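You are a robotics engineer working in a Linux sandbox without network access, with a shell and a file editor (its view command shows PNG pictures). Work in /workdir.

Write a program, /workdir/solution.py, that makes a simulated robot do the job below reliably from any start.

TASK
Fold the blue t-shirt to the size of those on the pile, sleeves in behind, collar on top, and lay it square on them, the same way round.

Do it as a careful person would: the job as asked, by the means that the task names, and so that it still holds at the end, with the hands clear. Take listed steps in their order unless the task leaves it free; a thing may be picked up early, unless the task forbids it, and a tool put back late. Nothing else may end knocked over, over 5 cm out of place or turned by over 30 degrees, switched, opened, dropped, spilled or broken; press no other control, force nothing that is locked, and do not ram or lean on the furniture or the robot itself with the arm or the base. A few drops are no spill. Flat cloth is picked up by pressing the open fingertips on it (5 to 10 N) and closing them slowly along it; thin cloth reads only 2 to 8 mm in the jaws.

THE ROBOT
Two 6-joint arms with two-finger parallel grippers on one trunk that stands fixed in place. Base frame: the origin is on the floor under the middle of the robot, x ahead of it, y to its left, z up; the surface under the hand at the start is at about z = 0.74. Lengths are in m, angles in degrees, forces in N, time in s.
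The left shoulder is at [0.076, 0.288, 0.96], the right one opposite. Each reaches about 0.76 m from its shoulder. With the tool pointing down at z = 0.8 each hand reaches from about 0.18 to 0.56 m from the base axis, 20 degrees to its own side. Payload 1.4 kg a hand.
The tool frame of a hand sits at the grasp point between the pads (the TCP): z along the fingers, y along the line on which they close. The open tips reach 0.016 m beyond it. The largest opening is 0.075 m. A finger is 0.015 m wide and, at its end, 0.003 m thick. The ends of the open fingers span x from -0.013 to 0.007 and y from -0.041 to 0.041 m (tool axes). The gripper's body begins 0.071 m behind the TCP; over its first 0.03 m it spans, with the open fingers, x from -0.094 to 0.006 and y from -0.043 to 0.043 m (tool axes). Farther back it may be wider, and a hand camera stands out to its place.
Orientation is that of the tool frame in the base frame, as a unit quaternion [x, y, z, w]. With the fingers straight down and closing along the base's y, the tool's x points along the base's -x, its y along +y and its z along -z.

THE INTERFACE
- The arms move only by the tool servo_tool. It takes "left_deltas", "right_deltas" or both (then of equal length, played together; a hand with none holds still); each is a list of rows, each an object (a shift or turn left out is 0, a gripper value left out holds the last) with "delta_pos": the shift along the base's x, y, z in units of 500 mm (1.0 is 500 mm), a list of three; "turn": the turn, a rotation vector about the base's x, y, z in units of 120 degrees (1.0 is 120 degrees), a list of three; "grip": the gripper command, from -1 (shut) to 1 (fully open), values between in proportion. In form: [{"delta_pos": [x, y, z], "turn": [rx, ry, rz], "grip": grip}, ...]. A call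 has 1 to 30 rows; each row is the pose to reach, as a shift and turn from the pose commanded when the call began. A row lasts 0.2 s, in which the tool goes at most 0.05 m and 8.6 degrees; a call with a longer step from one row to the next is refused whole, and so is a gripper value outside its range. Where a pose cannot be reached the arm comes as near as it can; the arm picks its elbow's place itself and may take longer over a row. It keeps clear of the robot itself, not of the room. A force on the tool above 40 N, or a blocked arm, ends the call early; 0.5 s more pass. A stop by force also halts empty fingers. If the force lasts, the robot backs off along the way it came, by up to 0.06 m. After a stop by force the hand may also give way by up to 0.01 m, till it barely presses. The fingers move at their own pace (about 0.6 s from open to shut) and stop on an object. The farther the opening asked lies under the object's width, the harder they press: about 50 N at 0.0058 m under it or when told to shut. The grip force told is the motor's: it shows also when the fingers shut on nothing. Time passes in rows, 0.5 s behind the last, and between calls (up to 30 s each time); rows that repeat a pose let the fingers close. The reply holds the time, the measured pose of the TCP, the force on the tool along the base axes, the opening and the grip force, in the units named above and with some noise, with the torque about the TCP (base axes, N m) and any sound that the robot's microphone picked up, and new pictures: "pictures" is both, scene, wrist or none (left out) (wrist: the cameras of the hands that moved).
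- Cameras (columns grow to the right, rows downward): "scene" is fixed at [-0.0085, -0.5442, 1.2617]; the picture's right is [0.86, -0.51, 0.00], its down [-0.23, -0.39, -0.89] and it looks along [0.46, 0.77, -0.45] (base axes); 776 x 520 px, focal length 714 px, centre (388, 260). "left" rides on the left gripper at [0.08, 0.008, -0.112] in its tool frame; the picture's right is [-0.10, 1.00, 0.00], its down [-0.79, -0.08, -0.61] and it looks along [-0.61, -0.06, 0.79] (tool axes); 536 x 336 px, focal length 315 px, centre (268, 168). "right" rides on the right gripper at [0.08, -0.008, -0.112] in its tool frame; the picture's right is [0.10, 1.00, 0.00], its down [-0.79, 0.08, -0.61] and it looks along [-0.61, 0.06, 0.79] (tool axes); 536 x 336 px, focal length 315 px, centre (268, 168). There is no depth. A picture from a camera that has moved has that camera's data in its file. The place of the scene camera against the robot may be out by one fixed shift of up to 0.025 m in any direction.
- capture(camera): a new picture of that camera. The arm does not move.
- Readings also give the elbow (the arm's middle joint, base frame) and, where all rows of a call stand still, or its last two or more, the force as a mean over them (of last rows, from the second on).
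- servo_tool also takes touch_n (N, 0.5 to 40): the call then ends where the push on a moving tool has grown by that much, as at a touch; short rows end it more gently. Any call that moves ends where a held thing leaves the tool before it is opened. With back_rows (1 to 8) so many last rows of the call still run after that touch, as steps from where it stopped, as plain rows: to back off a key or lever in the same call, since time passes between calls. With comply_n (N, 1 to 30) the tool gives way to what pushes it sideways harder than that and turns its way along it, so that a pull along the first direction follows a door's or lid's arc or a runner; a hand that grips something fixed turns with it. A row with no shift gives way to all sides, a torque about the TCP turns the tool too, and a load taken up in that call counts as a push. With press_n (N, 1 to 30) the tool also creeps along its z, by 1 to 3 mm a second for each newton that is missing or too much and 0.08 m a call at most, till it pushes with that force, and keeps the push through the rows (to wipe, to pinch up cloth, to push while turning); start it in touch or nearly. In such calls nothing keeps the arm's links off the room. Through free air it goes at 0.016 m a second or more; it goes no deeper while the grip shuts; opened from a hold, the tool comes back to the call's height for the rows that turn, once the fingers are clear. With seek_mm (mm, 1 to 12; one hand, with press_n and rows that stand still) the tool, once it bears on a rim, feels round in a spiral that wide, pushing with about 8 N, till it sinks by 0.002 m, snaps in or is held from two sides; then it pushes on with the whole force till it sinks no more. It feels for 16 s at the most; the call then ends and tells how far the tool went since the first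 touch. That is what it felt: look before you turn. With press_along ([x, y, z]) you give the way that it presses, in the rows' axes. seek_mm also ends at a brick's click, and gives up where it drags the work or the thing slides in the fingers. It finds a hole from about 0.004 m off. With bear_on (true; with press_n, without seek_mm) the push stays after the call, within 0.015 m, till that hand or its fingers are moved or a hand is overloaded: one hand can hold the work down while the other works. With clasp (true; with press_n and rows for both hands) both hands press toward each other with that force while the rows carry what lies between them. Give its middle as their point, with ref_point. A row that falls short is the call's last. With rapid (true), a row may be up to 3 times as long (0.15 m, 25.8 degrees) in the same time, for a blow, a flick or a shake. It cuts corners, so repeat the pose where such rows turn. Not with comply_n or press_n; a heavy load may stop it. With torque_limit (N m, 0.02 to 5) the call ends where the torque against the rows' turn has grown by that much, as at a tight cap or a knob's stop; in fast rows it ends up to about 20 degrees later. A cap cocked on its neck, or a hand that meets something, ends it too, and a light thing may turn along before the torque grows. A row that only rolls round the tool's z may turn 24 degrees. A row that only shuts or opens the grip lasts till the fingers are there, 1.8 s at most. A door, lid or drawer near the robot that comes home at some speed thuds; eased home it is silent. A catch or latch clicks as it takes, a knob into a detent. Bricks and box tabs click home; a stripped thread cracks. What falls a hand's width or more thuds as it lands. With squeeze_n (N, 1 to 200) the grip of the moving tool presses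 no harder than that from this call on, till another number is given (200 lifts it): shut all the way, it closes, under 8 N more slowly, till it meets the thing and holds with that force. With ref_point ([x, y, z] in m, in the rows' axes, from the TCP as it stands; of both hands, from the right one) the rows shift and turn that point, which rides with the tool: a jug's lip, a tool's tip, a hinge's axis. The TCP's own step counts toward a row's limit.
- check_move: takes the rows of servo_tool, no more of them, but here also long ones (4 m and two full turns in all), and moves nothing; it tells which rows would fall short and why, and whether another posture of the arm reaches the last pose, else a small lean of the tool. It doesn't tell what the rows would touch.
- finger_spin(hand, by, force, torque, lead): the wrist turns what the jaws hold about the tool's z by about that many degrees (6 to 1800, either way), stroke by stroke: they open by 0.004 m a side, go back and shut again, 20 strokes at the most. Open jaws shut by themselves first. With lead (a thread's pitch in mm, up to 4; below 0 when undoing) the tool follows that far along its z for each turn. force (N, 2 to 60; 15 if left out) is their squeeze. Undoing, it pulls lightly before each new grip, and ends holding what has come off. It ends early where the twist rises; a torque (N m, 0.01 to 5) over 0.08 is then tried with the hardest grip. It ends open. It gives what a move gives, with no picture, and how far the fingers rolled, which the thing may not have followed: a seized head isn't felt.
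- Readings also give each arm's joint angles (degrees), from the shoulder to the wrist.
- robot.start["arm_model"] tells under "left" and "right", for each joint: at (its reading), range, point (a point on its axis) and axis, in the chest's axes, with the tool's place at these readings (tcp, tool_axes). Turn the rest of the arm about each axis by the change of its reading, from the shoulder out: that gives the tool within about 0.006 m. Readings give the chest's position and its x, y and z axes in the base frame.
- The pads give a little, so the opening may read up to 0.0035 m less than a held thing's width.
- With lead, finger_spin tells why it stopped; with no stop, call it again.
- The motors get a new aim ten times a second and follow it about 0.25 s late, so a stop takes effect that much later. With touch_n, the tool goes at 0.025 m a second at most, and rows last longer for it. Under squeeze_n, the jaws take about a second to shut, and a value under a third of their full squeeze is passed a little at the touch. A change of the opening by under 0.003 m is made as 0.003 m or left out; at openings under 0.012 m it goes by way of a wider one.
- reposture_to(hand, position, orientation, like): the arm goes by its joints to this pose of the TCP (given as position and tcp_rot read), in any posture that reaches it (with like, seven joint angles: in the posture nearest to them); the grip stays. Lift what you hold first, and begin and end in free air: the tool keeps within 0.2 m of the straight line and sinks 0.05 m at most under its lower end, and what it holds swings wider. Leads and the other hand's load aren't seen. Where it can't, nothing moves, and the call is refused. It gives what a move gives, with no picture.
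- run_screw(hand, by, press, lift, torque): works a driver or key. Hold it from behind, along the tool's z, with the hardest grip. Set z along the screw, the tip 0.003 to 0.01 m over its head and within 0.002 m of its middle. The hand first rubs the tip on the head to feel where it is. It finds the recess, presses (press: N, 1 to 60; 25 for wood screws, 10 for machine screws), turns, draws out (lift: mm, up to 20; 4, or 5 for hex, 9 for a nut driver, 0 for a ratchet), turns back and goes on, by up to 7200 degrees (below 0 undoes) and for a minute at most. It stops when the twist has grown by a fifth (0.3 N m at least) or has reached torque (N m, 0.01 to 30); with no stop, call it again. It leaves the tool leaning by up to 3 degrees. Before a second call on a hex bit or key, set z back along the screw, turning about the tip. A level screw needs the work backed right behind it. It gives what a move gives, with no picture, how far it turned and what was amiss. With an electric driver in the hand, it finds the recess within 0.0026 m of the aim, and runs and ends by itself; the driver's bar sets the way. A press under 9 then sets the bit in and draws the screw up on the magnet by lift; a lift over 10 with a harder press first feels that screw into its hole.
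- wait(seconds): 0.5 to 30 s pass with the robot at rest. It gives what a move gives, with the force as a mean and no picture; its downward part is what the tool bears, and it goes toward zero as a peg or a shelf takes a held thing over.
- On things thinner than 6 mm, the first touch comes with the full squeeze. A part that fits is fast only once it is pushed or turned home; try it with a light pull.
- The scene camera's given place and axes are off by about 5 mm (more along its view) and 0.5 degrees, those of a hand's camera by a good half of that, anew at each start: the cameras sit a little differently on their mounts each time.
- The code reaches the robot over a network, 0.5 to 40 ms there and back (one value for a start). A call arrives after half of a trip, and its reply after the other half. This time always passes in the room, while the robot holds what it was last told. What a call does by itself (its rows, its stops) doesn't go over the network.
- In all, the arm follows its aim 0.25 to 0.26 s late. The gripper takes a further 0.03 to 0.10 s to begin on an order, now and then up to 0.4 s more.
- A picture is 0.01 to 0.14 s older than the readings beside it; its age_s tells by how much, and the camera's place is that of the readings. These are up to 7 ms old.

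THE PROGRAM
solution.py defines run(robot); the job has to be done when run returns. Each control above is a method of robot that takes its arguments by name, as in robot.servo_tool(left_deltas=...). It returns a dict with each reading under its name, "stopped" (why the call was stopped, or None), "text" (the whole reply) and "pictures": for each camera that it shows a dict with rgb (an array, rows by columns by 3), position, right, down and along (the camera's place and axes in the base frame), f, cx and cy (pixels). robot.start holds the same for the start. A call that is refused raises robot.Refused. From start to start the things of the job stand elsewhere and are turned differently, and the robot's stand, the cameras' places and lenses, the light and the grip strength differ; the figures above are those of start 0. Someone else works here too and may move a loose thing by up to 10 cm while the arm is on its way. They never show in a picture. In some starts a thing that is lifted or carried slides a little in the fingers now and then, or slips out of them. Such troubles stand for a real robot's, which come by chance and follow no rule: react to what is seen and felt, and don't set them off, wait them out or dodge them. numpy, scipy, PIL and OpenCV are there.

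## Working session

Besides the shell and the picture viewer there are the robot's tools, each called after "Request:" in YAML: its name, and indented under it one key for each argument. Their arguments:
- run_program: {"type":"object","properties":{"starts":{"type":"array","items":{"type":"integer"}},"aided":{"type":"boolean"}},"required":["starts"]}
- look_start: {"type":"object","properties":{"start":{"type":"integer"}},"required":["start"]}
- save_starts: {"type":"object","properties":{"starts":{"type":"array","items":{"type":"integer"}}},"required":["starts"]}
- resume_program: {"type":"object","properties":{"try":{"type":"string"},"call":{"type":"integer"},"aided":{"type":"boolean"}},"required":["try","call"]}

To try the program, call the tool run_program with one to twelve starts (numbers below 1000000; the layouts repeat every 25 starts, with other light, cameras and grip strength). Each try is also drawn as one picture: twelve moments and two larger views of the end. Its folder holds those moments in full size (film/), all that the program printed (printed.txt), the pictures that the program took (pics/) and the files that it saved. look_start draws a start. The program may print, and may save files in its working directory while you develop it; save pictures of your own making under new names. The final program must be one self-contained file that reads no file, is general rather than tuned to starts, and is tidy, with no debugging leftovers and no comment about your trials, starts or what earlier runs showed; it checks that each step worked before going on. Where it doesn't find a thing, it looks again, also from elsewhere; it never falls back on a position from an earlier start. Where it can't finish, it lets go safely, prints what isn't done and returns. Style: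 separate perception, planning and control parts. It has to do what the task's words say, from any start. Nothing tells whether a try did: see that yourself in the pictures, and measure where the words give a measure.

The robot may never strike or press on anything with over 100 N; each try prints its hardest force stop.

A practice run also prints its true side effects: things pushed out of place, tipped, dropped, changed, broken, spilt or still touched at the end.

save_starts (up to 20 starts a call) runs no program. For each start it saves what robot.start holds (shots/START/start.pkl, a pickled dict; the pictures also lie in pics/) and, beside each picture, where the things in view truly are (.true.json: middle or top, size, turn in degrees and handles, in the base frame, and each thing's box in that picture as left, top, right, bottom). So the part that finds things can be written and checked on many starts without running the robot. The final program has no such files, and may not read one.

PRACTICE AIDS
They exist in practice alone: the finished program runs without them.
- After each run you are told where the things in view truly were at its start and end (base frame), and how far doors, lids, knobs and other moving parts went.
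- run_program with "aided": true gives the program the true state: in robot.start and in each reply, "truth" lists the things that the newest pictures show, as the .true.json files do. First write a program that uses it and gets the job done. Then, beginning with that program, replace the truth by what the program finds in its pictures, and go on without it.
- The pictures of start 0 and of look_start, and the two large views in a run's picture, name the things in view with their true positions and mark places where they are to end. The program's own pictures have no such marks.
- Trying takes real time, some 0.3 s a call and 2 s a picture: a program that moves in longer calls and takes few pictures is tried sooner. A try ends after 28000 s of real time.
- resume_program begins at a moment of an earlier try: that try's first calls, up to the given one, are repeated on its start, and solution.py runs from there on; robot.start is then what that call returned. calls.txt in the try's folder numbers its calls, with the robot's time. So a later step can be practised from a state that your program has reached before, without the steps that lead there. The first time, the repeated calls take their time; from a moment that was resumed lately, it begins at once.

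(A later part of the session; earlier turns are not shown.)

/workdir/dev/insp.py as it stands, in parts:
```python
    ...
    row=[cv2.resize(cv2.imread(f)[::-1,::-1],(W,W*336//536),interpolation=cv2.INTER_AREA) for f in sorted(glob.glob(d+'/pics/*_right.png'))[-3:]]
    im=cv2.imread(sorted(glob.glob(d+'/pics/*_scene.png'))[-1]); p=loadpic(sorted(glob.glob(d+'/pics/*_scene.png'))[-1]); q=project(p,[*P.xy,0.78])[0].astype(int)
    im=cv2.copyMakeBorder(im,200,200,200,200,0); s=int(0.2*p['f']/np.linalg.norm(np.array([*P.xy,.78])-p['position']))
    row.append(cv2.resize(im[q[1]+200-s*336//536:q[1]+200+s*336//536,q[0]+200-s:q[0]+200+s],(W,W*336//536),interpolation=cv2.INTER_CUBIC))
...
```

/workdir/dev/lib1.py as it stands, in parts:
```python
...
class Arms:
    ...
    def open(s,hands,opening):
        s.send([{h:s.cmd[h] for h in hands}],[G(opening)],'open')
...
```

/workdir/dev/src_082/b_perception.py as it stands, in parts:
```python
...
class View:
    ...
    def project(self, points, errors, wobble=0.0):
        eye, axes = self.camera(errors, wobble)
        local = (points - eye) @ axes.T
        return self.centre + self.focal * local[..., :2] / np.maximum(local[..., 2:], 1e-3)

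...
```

Request:
resume_program:
  try: "082_start2004"
  call: 83
  aided: true

```text
start 2004: the program ran to its end; ended at 215 s after 14 calls; force stops 0; side effects: none; picture: runs/086_start2004/film.png
truly, at the start (base frame, m): blue t-shirt middle [0.426, 0.023, 0.742], its own corners (two of the hem, then the upper outer ends) [[0.194, 0.189, 0.742], [0.195, -0.144, 0.742], [0.541, -0.229, 0.743], [0.54, 0.276, 0.743]], the middle of its top edge [0.629, 0.023, 0.742], 100% lying open; folded pink t-shirt middle [0.327, -0.435, 0.771], turned -89.0 degrees; folded cream t-shirt middle [0.337, -0.431, 0.75], turned -91.0 degrees; red oak leaf middle [0.282, 0.42, 0.753], turned -90.0 degrees; yellow beech leaf middle [0.367, 0.42, 0.753], turned -90.0 degrees; leaf rest middle [0.325, 0.42, 0.746], turned -90.0 degrees; green salal leaf middle [0.197, 0.42, 0.753], turned -90.0 degrees; press lid middle [0.452, 0.42, 0.758], turned -90.0 degrees
truly, at the end (base frame, m): blue t-shirt middle [0.325, -0.438, 0.793], its own corners (two of the hem, then the upper outer ends) [[0.408, -0.429, 0.783], [0.419, -0.443, 0.783], [0.364, -0.376, 0.783], [0.335, -0.481, 0.791]], the middle of its top edge [0.443, -0.441, 0.793], 28% lying open; green salal leaf middle [0.197, 0.42, 0.753], turned -90.0 degrees; red oak leaf middle [0.282, 0.42, 0.753], turned -90.0 degrees; leaf rest middle [0.325, 0.42, 0.746], turned -90.0 degrees; yellow beech leaf middle [0.367, 0.42, 0.753], turned -90.0 degrees; press base middle [0.332, 0.63, 0.769], turned -90.0 degrees; folded pink t-shirt middle [0.332, -0.44, 0.771], turned -88.0 degrees; press lid middle [0.452, 0.42, 0.758], turned -90.0 degrees; folded cream t-shirt middle [0.343,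 -0.44, 0.75], turned -89.0 degrees; wing nut middle [0.447, 0.585, 0.75], turned -90.0 degrees; blotting pad middle [0.197, 0.84, 0.754], turned -90.0 degrees; blotting pad middle [0.282, 0.84, 0.754], turned -90.0 degrees
```

Request:
resume_program:
  try: "082_start2008"
  call: 82
  aided: true

```text
start 2008: the program ran to its end; ended at 200 s after 14 calls; force stops 0; side effects: none; picture: runs/087_start2008/film.png
truly, at the start (base frame, m): blue t-shirt middle [0.45, 0.031, 0.742], its own corners (two of the hem, then the upper outer ends) [[0.192, 0.153, 0.742], [0.252, -0.174, 0.742], [0.608, -0.196, 0.743], [0.517, 0.3, 0.743]], the middle of its top edge [0.65, 0.068, 0.742], 100% lying open; folded pink t-shirt middle [0.377, -0.435, 0.771], turned -89.0 degrees; folded cream t-shirt middle [0.387, -0.431, 0.75], turned -91.0 degrees; leaf rest middle [0.375, 0.42, 0.746], turned -90.0 degrees; yellow beech leaf middle [0.417, 0.42, 0.753], turned -90.0 degrees
truly, at the end (base frame, m): blue t-shirt middle [0.365, -0.434, 0.792], its own corners (two of the hem, then the upper outer ends) [[0.463, -0.411, 0.783], [0.447, -0.426, 0.783], [0.386, -0.371, 0.783], [0.373, -0.479, 0.791]], the middle of its top edge [0.482, -0.441, 0.783], 28% lying open; leaf rest middle [0.375, 0.42, 0.746], turned -90.0 degrees; yellow beech leaf middle [0.417, 0.42, 0.753], turned -90.0 degrees; folded pink t-shirt middle [0.38, -0.436, 0.771], turned -89.0 degrees; folded cream t-shirt middle [0.391, -0.436, 0.75], turned -90.0 degrees; press lid middle [0.502, 0.42, 0.758], turned -90.0 degrees
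```

Request:
resume_program:
  try: "082_start2010"
  call: 81
  aided: true

```text
start 2010: the program ran to its end; ended at 204 s after 14 calls; force stops 0; side effects: none; picture: runs/088_start2010/film.png
truly, at the start (base frame, m): blue t-shirt middle [0.473, 0.036, 0.742], its own corners (two of the hem, then the upper outer ends) [[0.22, 0.167, 0.742], [0.268, -0.163, 0.742], [0.623, -0.197, 0.743], [0.55, 0.302, 0.743]], the middle of its top edge [0.674, 0.066, 0.742], 100% lying open; folded pink t-shirt middle [0.327, -0.385, 0.771], turned -89.0 degrees; folded cream t-shirt middle [0.337, -0.381, 0.75], turned -91.0 degrees; yellow beech leaf middle [0.367, 0.47, 0.753], turned -90.0 degrees; red oak leaf middle [0.282, 0.47, 0.753], turned -90.0 degrees; leaf rest middle [0.325, 0.47, 0.746], turned -90.0 degrees; press lid middle [0.452, 0.47, 0.758], turned -90.0 degrees; green salal leaf middle [0.197, 0.47, 0.753], turned -90.0 degrees
truly, at the end (base frame, m): blue t-shirt middle [0.32, -0.38, 0.792], its own corners (two of the hem, then the upper outer ends) [[0.408, -0.359, 0.783], [0.411, -0.383, 0.783], [0.346, -0.318, 0.783], [0.328, -0.421, 0.791]], the middle of its top edge [0.436, -0.387, 0.786], 28% lying open; green salal leaf middle [0.197, 0.47, 0.753], turned -90.0 degrees; red oak leaf middle [0.282, 0.47, 0.753], turned -90.0 degrees; leaf rest middle [0.325, 0.47, 0.746], turned -90.0 degrees; yellow beech leaf middle [0.367, 0.47, 0.753], turned -90.0 degrees; press lid middle [0.452, 0.47, 0.758], turned -90.0 degrees; folded pink t-shirt middle [0.33, -0.387, 0.771], turned -88.0 degrees; press base middle [0.332, 0.68, 0.769], turned -90.0 degrees; folded cream t-shirt middle [0.342, -0.385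, 0.75], turned -89.0 degrees; wing nut middle [0.447, 0.635, 0.75], turned -90.0 degrees
```

Request:
resume_program:
  try: "082_start2012"
  call: 84
  aided: true

```text
start 2012: the program ran to its end; ended at 215 s after 14 calls; force stops 0; side effects: none; picture: runs/089_start2012/film.png
truly, at the start (base frame, m): blue t-shirt middle [0.417, -0.05, 0.742], its own corners (two of the hem, then the upper outer ends) [[0.173, 0.097, 0.742], [0.2, -0.235, 0.742], [0.552, -0.293, 0.743], [0.511, 0.21, 0.743]], the middle of its top edge [0.619, -0.034, 0.742], 100% lying open; folded pink t-shirt middle [0.327, -0.435, 0.771], turned -89.0 degrees; folded cream t-shirt middle [0.337, -0.431, 0.75], turned -91.0 degrees; yellow beech leaf middle [0.367, 0.42, 0.753], turned -90.0 degrees; leaf rest middle [0.325, 0.42, 0.746], turned -90.0 degrees; press lid middle [0.452, 0.42, 0.758], turned -90.0 degrees; green salal leaf middle [0.197, 0.42, 0.753], turned -90.0 degrees
truly, at the end (base frame, m): blue t-shirt middle [0.323, -0.43, 0.792], its own corners (two of the hem, then the upper outer ends) [[0.412, -0.406, 0.783], [0.399, -0.422, 0.783], [0.352, -0.365, 0.783], [0.344, -0.469, 0.791]], the middle of its top edge [0.444, -0.438, 0.783], 29% lying open; green salal leaf middle [0.197, 0.42, 0.753], turned -90.0 degrees; red oak leaf middle [0.282, 0.42, 0.753], turned -90.0 degrees; leaf rest middle [0.325, 0.42, 0.746], turned -90.0 degrees; yellow beech leaf middle [0.367, 0.42, 0.753], turned -90.0 degrees; folded pink t-shirt middle [0.334, -0.435, 0.771], turned -89.0 degrees; press base middle [0.332, 0.63, 0.769], turned -90.0 degrees; press lid middle [0.452, 0.42, 0.758], turned -90.0 degrees; folded cream t-shirt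 middle [0.345, -0.435, 0.75], turned -90.0 degrees
```

Request:
resume_program:
  try: "082_start2014"
  call: 82
  aided: true

```text
start 2014: the program ran to its end; ended at 201 s after 14 calls; force stops 0; side effects: none; picture: runs/090_start2014/film.png
truly, at the start (base frame, m): blue t-shirt middle [0.524, 0.033, 0.742], its own corners (two of the hem, then the upper outer ends) [[0.298, 0.207, 0.742], [0.287, -0.126, 0.742], [0.631, -0.223, 0.743], [0.647, 0.281, 0.743]], the middle of its top edge [0.727, 0.026, 0.742], 100% lying open; green salal leaf middle [0.297, 0.47, 0.753], turned -90.0 degrees; red oak leaf middle [0.382, 0.47, 0.753], turned -90.0 degrees; leaf rest middle [0.424, 0.47, 0.746], turned -90.0 degrees; folded pink t-shirt middle [0.427, -0.385, 0.771], turned -89.0 degrees; yellow beech leaf middle [0.467, 0.47, 0.753], turned -90.0 degrees; folded cream t-shirt middle [0.437, -0.38, 0.75], turned -91.0 degrees
truly, at the end (base frame, m): blue t-shirt middle [0.411, -0.386, 0.792], its own corners (two of the hem, then the upper outer ends) [[0.499, -0.379, 0.783], [0.496, -0.391, 0.783], [0.439, -0.324, 0.783], [0.428, -0.441, 0.791]], the middle of its top edge [0.529, -0.387, 0.784], 27% lying open; green salal leaf middle [0.297, 0.47, 0.753], turned -90.0 degrees; red oak leaf middle [0.382, 0.47, 0.753], turned -90.0 degrees; leaf rest middle [0.424, 0.47, 0.746], turned -90.0 degrees; yellow beech leaf middle [0.467, 0.47, 0.753], turned -90.0 degrees; folded pink t-shirt middle [0.42, -0.389, 0.771], turned -89.0 degrees; folded cream t-shirt middle [0.433, -0.387, 0.75], turned -89.0 degrees; press lid middle [0.552, 0.47, 0.758], turned -90.0 degrees
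```

Request:
resume_program:
  try: "082_start2016"
  call: 82
  aided: true

```text
start 2016: the program ran to its end; ended at 206 s after 14 calls; force stops 0; side effects: none; picture: runs/091_start2016/film.png
truly, at the start (base frame, m): blue t-shirt middle [0.44, 0.1, 0.742], its own corners (two of the hem, then the upper outer ends) [[0.166, 0.181, 0.742], [0.276, -0.133, 0.742], [0.631, -0.1, 0.743], [0.465, 0.376, 0.743]], the middle of its top edge [0.631, 0.167, 0.742], 100% lying open; yellow beech leaf middle [0.367, 0.52, 0.753], turned -90.0 degrees; leaf rest middle [0.324, 0.52, 0.746], turned -90.0 degrees; folded pink t-shirt middle [0.327, -0.335, 0.771], turned -89.0 degrees; folded cream t-shirt middle [0.337, -0.331, 0.75], turned -91.0 degrees; press lid middle [0.452, 0.52, 0.758], turned -90.0 degrees
truly, at the end (base frame, m): blue t-shirt middle [0.32, -0.34, 0.792], its own corners (two of the hem, then the upper outer ends) [[0.4, -0.323, 0.783], [0.411, -0.341, 0.783], [0.36, -0.278, 0.783], [0.329, -0.384, 0.792]], the middle of its top edge [0.439, -0.34, 0.783], 29% lying open; leaf rest middle [0.324, 0.52, 0.746], turned -90.0 degrees; yellow beech leaf middle [0.367, 0.52, 0.753], turned -90.0 degrees; press lid middle [0.452, 0.52, 0.758], turned -90.0 degrees; folded pink t-shirt middle [0.328, -0.342, 0.771], turned -89.0 degrees; folded cream t-shirt middle [0.34, -0.341, 0.75], turned -89.0 degrees
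```

Request:
resume_program:
  try: "082_start2018"
  call: 82
  aided: true

```text
start 2018: the program ran to its end; ended at 202 s after 14 calls; force stops 0; side effects: none; picture: runs/092_start2018/film.png
truly, at the start (base frame, m): blue t-shirt middle [0.444, -0.001, 0.742], its own corners (two of the hem, then the upper outer ends) [[0.187, 0.124, 0.742], [0.244, -0.204, 0.742], [0.6, -0.23, 0.743], [0.514, 0.267, 0.743]], the middle of its top edge [0.644, 0.034, 0.742], 100% lying open; yellow beech leaf middle [0.417, 0.47, 0.753], turned -90.0 degrees; leaf rest middle [0.374, 0.47, 0.746], turned -90.0 degrees; press lid middle [0.502, 0.47, 0.758], turned -90.0 degrees; folded pink t-shirt middle [0.377, -0.385, 0.771], turned -89.0 degrees; folded cream t-shirt middle [0.387, -0.38, 0.75], turned -91.0 degrees
truly, at the end (base frame, m): blue t-shirt middle [0.366, -0.386, 0.792], its own corners (two of the hem, then the upper outer ends) [[0.449, -0.37, 0.783], [0.453, -0.386, 0.783], [0.398, -0.321, 0.783], [0.382, -0.432, 0.791]], the middle of its top edge [0.487, -0.389, 0.783], 28% lying open; leaf rest middle [0.374, 0.47, 0.746], turned -90.0 degrees; yellow beech leaf middle [0.417, 0.47, 0.753], turned -90.0 degrees; folded pink t-shirt middle [0.377, -0.39, 0.771], turned -89.0 degrees; press lid middle [0.502, 0.47, 0.758], turned -90.0 degrees; folded cream t-shirt middle [0.39, -0.389, 0.75], turned -89.0 degrees
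```

Request:
resume_program:
  try: "082_start2020"
  call: 83
  aided: true

```text
start 2020: the program ran to its end; ended at 211 s after 14 calls; force stops 0; side effects: none; picture: runs/093_start2020/film.png
truly, at the start (base frame, m): blue t-shirt middle [0.415, -0.062, 0.742], its own corners (two of the hem, then the upper outer ends) [[0.182, 0.102, 0.742], [0.185, -0.231, 0.742], [0.532, -0.313, 0.743], [0.527, 0.192, 0.743]], the middle of its top edge [0.618, -0.06, 0.742], 100% lying open; folded pink t-shirt middle [0.327, -0.485, 0.771], turned -89.0 degrees; folded cream t-shirt middle [0.337, -0.481, 0.75], turned -91.0 degrees; red oak leaf middle [0.282, 0.37, 0.753], turned -90.0 degrees; green salal leaf middle [0.197, 0.37, 0.753], turned -90.0 degrees; leaf rest middle [0.325, 0.37, 0.746], turned -90.0 degrees; yellow beech leaf middle [0.367, 0.37, 0.753], turned -90.0 degrees; press lid middle [0.452, 0.37, 0.758], turned -90.0 degrees
truly, at the end (base frame, m): blue t-shirt middle [0.317, -0.478, 0.792], its own corners (two of the hem, then the upper outer ends) [[0.42, -0.456, 0.783], [0.395, -0.473, 0.783], [0.33, -0.417, 0.783], [0.333, -0.517, 0.791]], the middle of its top edge [0.434, -0.487, 0.783], 28% lying open; green salal leaf middle [0.197, 0.37, 0.753], turned -90.0 degrees; red oak leaf middle [0.282, 0.37, 0.753], turned -90.0 degrees; leaf rest middle [0.325, 0.37, 0.746], turned -90.0 degrees; yellow beech leaf middle [0.367, 0.37, 0.753], turned -90.0 degrees; press base middle [0.332, 0.58, 0.769], turned -90.0 degrees; folded pink t-shirt middle [0.334, -0.48, 0.771], turned -88.0 degrees; folded cream t-shirt middle [0.345, -0.482, 0.75], turned -90.0 degrees; press lid middle [0.452, 0.37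, 0.758], turned -90.0 degrees; wing nut middle [0.447, 0.535, 0.75], turned -90.0 degrees; blotting pad middle [0.197, 0.79, 0.754], turned -90.0 degrees; blotting pad middle [0.282, 0.79, 0.754], turned -90.0 degrees; pad rest middle [0.324, 0.79, 0.746], turned -90.0 degrees; blotting pad middle [0.367, 0.79, 0.754], turned -90.0 degrees
```

Request:
resume_program:
  try: "082_start2022"
  call: 81
  aided: true

```text
start 2022: the program ran to its end; ended at 207 s after 14 calls; force stops 0; side effects: none; picture: runs/094_start2022/film.png
truly, at the start (base frame, m): blue t-shirt middle [0.441, -0.043, 0.742], its own corners (two of the hem, then the upper outer ends) [[0.189, 0.09, 0.742], [0.235, -0.24, 0.742], [0.589, -0.277, 0.743], [0.517, 0.221, 0.742]], the middle of its top edge [0.642, -0.015, 0.742], 100% lying open; folded pink t-shirt middle [0.377, -0.435, 0.771], turned -89.0 degrees; folded cream t-shirt middle [0.387, -0.431, 0.75], turned -91.0 degrees; red oak leaf middle [0.332, 0.42, 0.753], turned -90.0 degrees; leaf rest middle [0.375, 0.42, 0.746], turned -90.0 degrees; yellow beech leaf middle [0.417, 0.42, 0.753], turned -90.0 degrees; press lid middle [0.502, 0.42, 0.758], turned -90.0 degrees
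truly, at the end (base frame, m): blue t-shirt middle [0.376, -0.432, 0.792], its own corners (two of the hem, then the upper outer ends) [[0.454, -0.415, 0.783], [0.468, -0.443, 0.783], [0.414, -0.379, 0.785], [0.382, -0.475, 0.793]], the middle of its top edge [0.496, -0.433, 0.783], 29% lying open; green salal leaf middle [0.247, 0.42, 0.753], turned -90.0 degrees; red oak leaf middle [0.332, 0.42, 0.753], turned -90.0 degrees; leaf rest middle [0.375, 0.42, 0.746], turned -90.0 degrees; yellow beech leaf middle [0.417, 0.42, 0.753], turned -90.0 degrees; folded pink t-shirt middle [0.383, -0.436, 0.771], turned -89.0 degrees; press base middle [0.382, 0.63, 0.769], turned -90.0 degrees; folded cream t-shirt middle [0.395, -0.435, 0.75], turned -90.0 degrees; press lid middle [0.502, 0.42, 0.758], turned -90.0 degrees
```

```bash
cd /workdir && cp dev/final_082.py solution.py && python dev/insp.py 084 085 086 087 088 089 && cp v/a.png v/b.png && python dev/insp.py 090 091 092 093 094
```

```text
2000 corners -108,85 -114,-81 92,98 101,-90 | worst off u 22 v 13 | neck 109,-4 top 32 size None
2002 corners -97,88 -108,-87 91,84 100,-89 | worst off u 23 v 10 | neck 102,-11 top 36 size None
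2004 corners -103,91 -110,-81 98,88 107,-93 | worst off u 16 v 13 | neck 111,-5 top 29 size None
2008 corners -109,89 -111,-87 94,82 100,-88 | worst off u 20 v 12 | neck 102,-7 top 30 size None
2010 corners -104,92 -104,-75 96,93 104,-85 | worst off u 18 v 19 | neck 106,-4 top 34 size NoneTraceback (most recent call last):
  File "/workdir/dev/insp.py", line 13, in <module>
    row.append(cv2.resize(im[q[1]+200-s*336//536:q[1]+200+s*336//536,q[0]+200-s:q[0]+200+s],(W,W*336//536),interpolation=cv2.INTER_CUBIC))
               ~~~~~~~~~~^^^^^^^^^^^^^^^^^^^^^^^^^^^^^^^^^^^^^^^^^^^^^^^^^^^^^^^^^^^^^^^^^^^^^^^^^^^^^^^^^^^^^^^^^^^^^^^^^^^^^^^^^^^^^^^^
cv2.error: OpenCV(4.12.0) /io/opencv/modules/imgproc/src/resize.cpp:4208: error: (-215:Assertion failed) !ssize.empty() in function 'resize'
```

View /workdir/v/b.png

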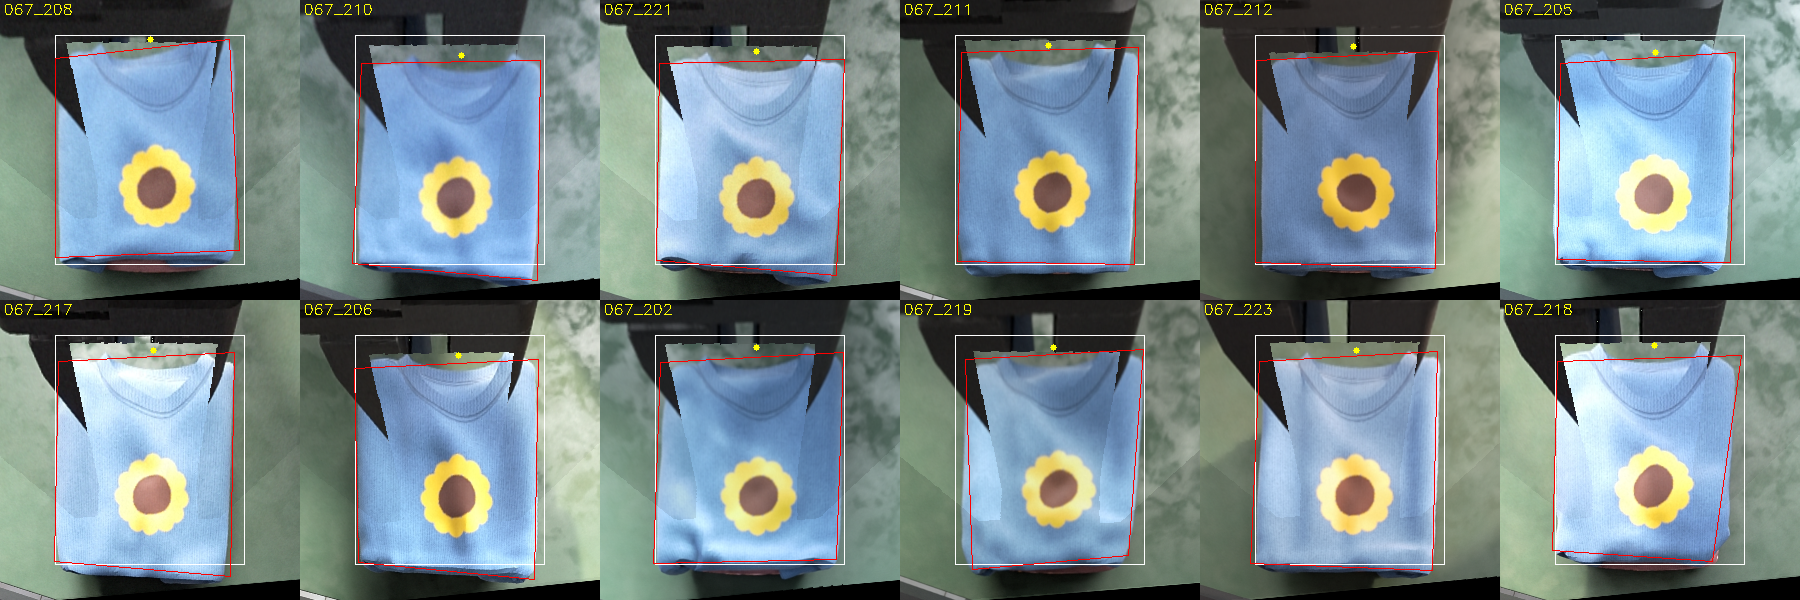

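View /workdir/v/a.png

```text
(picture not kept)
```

```bash
cd /workdir && python - <<'EOF'
s=open('dev/insp.py').read()
s=s.replace("q=project(p,[*P.xy,0.78])[0].astype(int)","q=np.clip(project(p,[*P.xy,0.78])[0].astype(int),0,(776,520))").replace("s=int(0.2*p['f']/np.linalg.norm(np.array([*P.xy,.78])-p['position']))","s=min(200,int(0.2*p['f']/np.linalg.norm(np.array([*P.xy,.78])-p['position'])))")
open('dev/insp.py','w').write(s)
EOF
python dev/insp.py 084 085 086 087 088 089 && cp v/a.png v/b.png && python dev/insp.py 090 091 092 093 094
```

```text
2000 corners -108,85 -114,-81 92,98 101,-90 | worst off u 22 v 13 | neck 109,-4 top 32 size None
2002 corners -97,88 -108,-87 91,84 100,-89 | worst off u 23 v 10 | neck 102,-11 top 36 size None
2004 corners -103,91 -110,-81 98,88 107,-93 | worst off u 16 v 13 | neck 111,-5 top 29 size None
2008 corners -109,89 -111,-87 94,82 100,-88 | worst off u 20 v 12 | neck 102,-7 top 30 size None
2010 corners -104,92 -104,-75 96,93 104,-85 | worst off u 18 v 19 | neck 106,-4 top 34 size None
2012 corners -99,98 -116,-85 99,90 108,-85 | worst off u 16 v 10 | neck 110,-5 top 29 size None
2014 corners -109,86 -113,-81 101,89 104,-86 | worst off u 14 v 13 | neck 109,0 top 26 size None
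2016 corners -113,87 -106,-82 93,92 110,-89 | worst off u 22 v 12 | neck 111,0 top 27 size None
2018 corners -107,90 -107,-84 94,95 112,-81 | worst off u 21 v 14 | neck 110,-1 top 26 size None
2020 corners -105,94 -123,-85 95,86 95,-90 | worst off u 20 v 10 | neck 100,-10 top 35 size None
2022 corners -108,93 -105,-81 96,95 110,-88 | worst off u 19 v 13 | neck 113,1 top 30 size None
```

View /workdir/v/b.png

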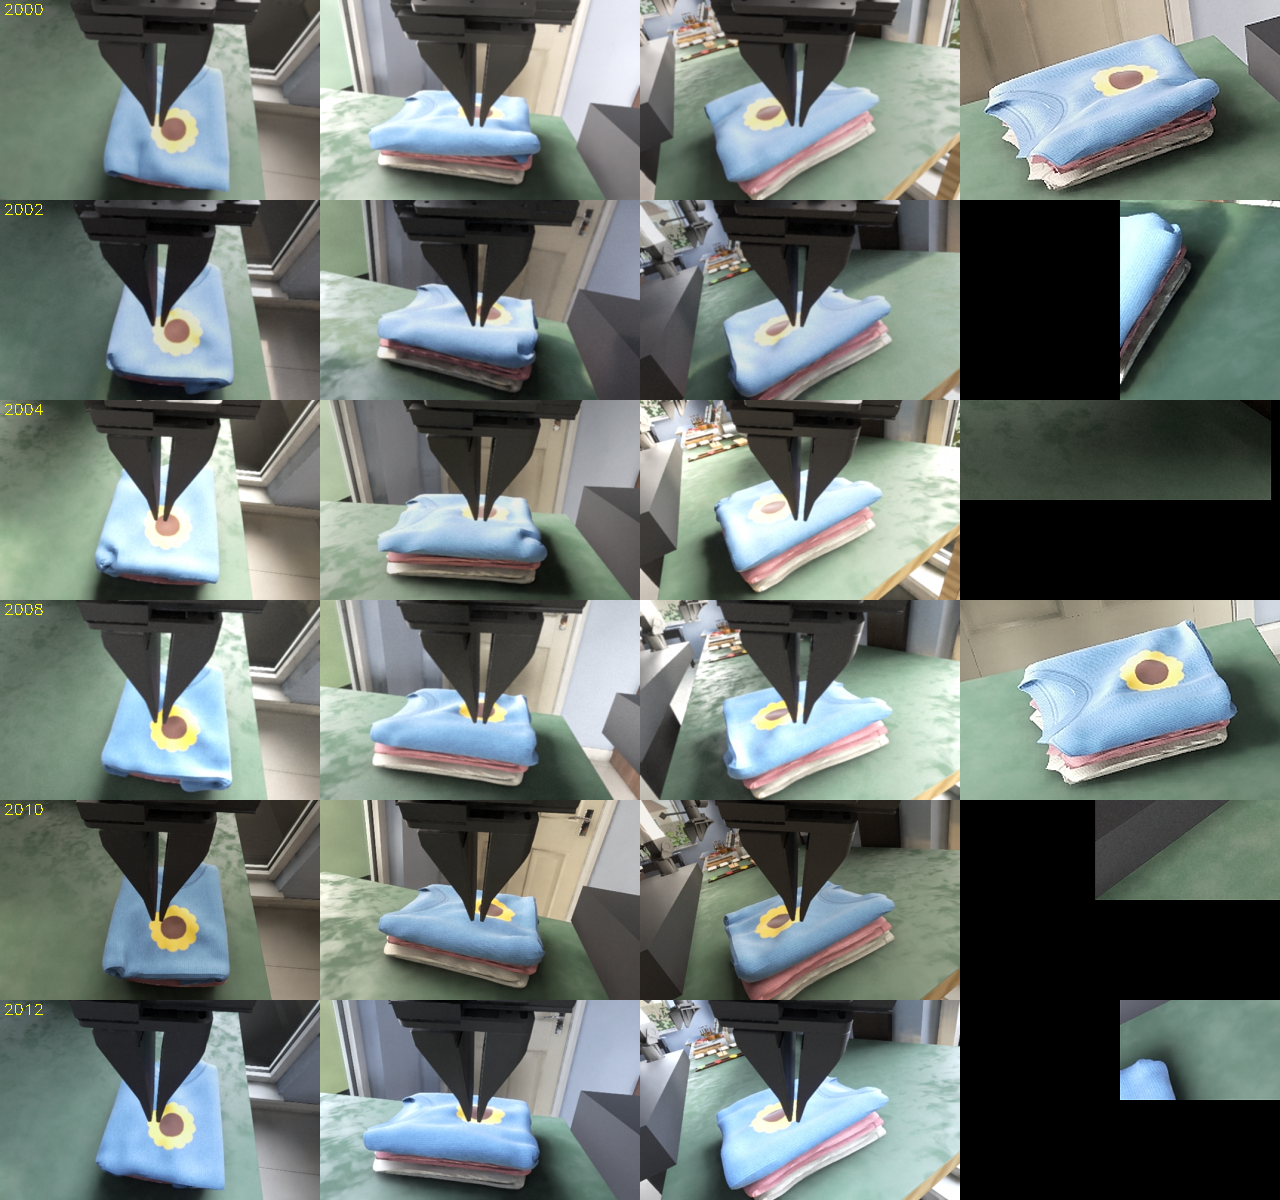

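View /workdir/v/a.png

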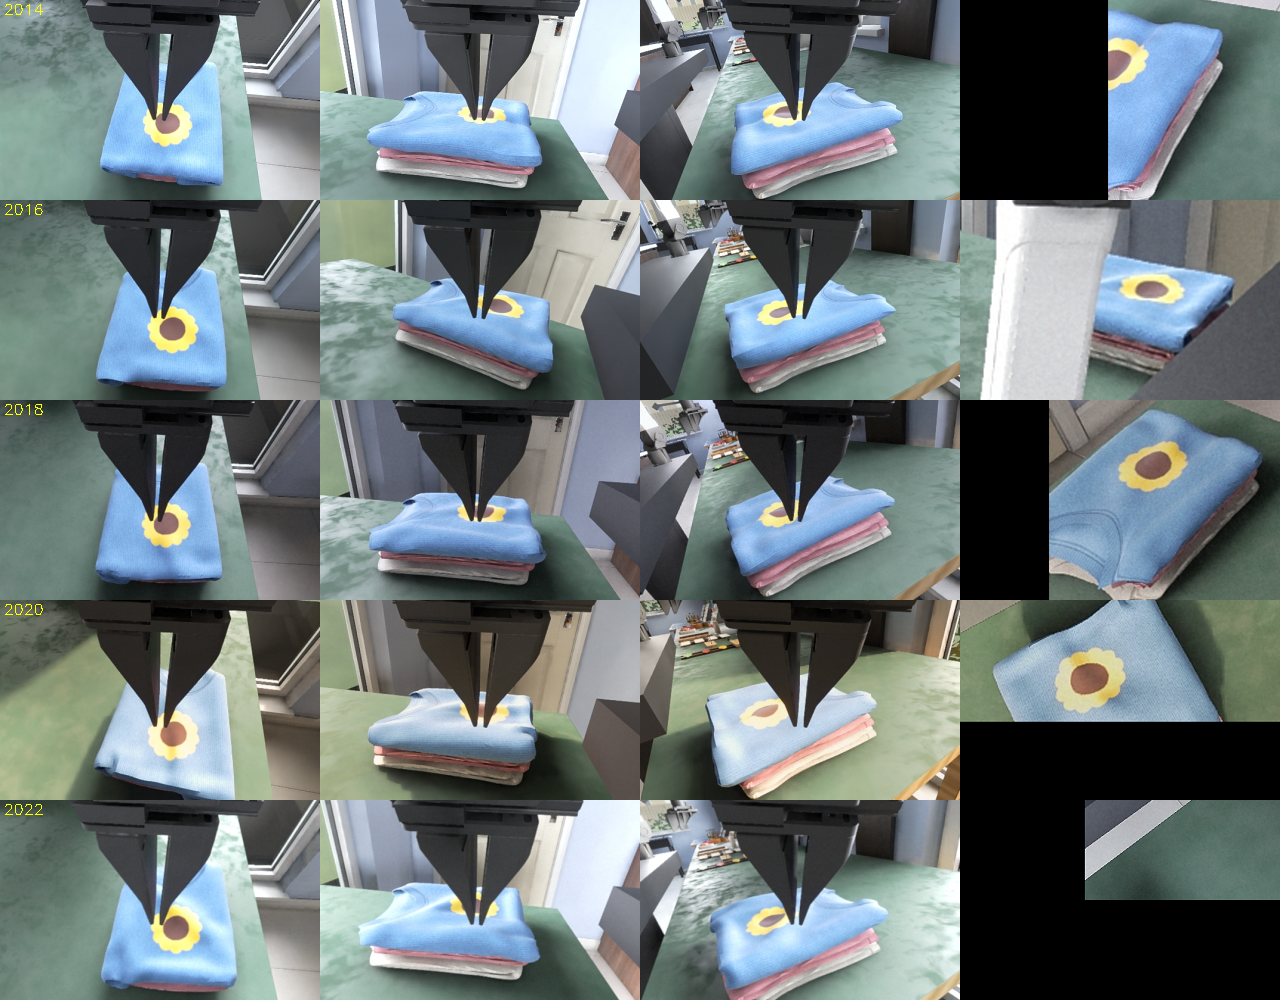

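```bash
cd /workdir && cmp solution.py runs/082_start2000/solution.py && echo same
```

```text
same
```

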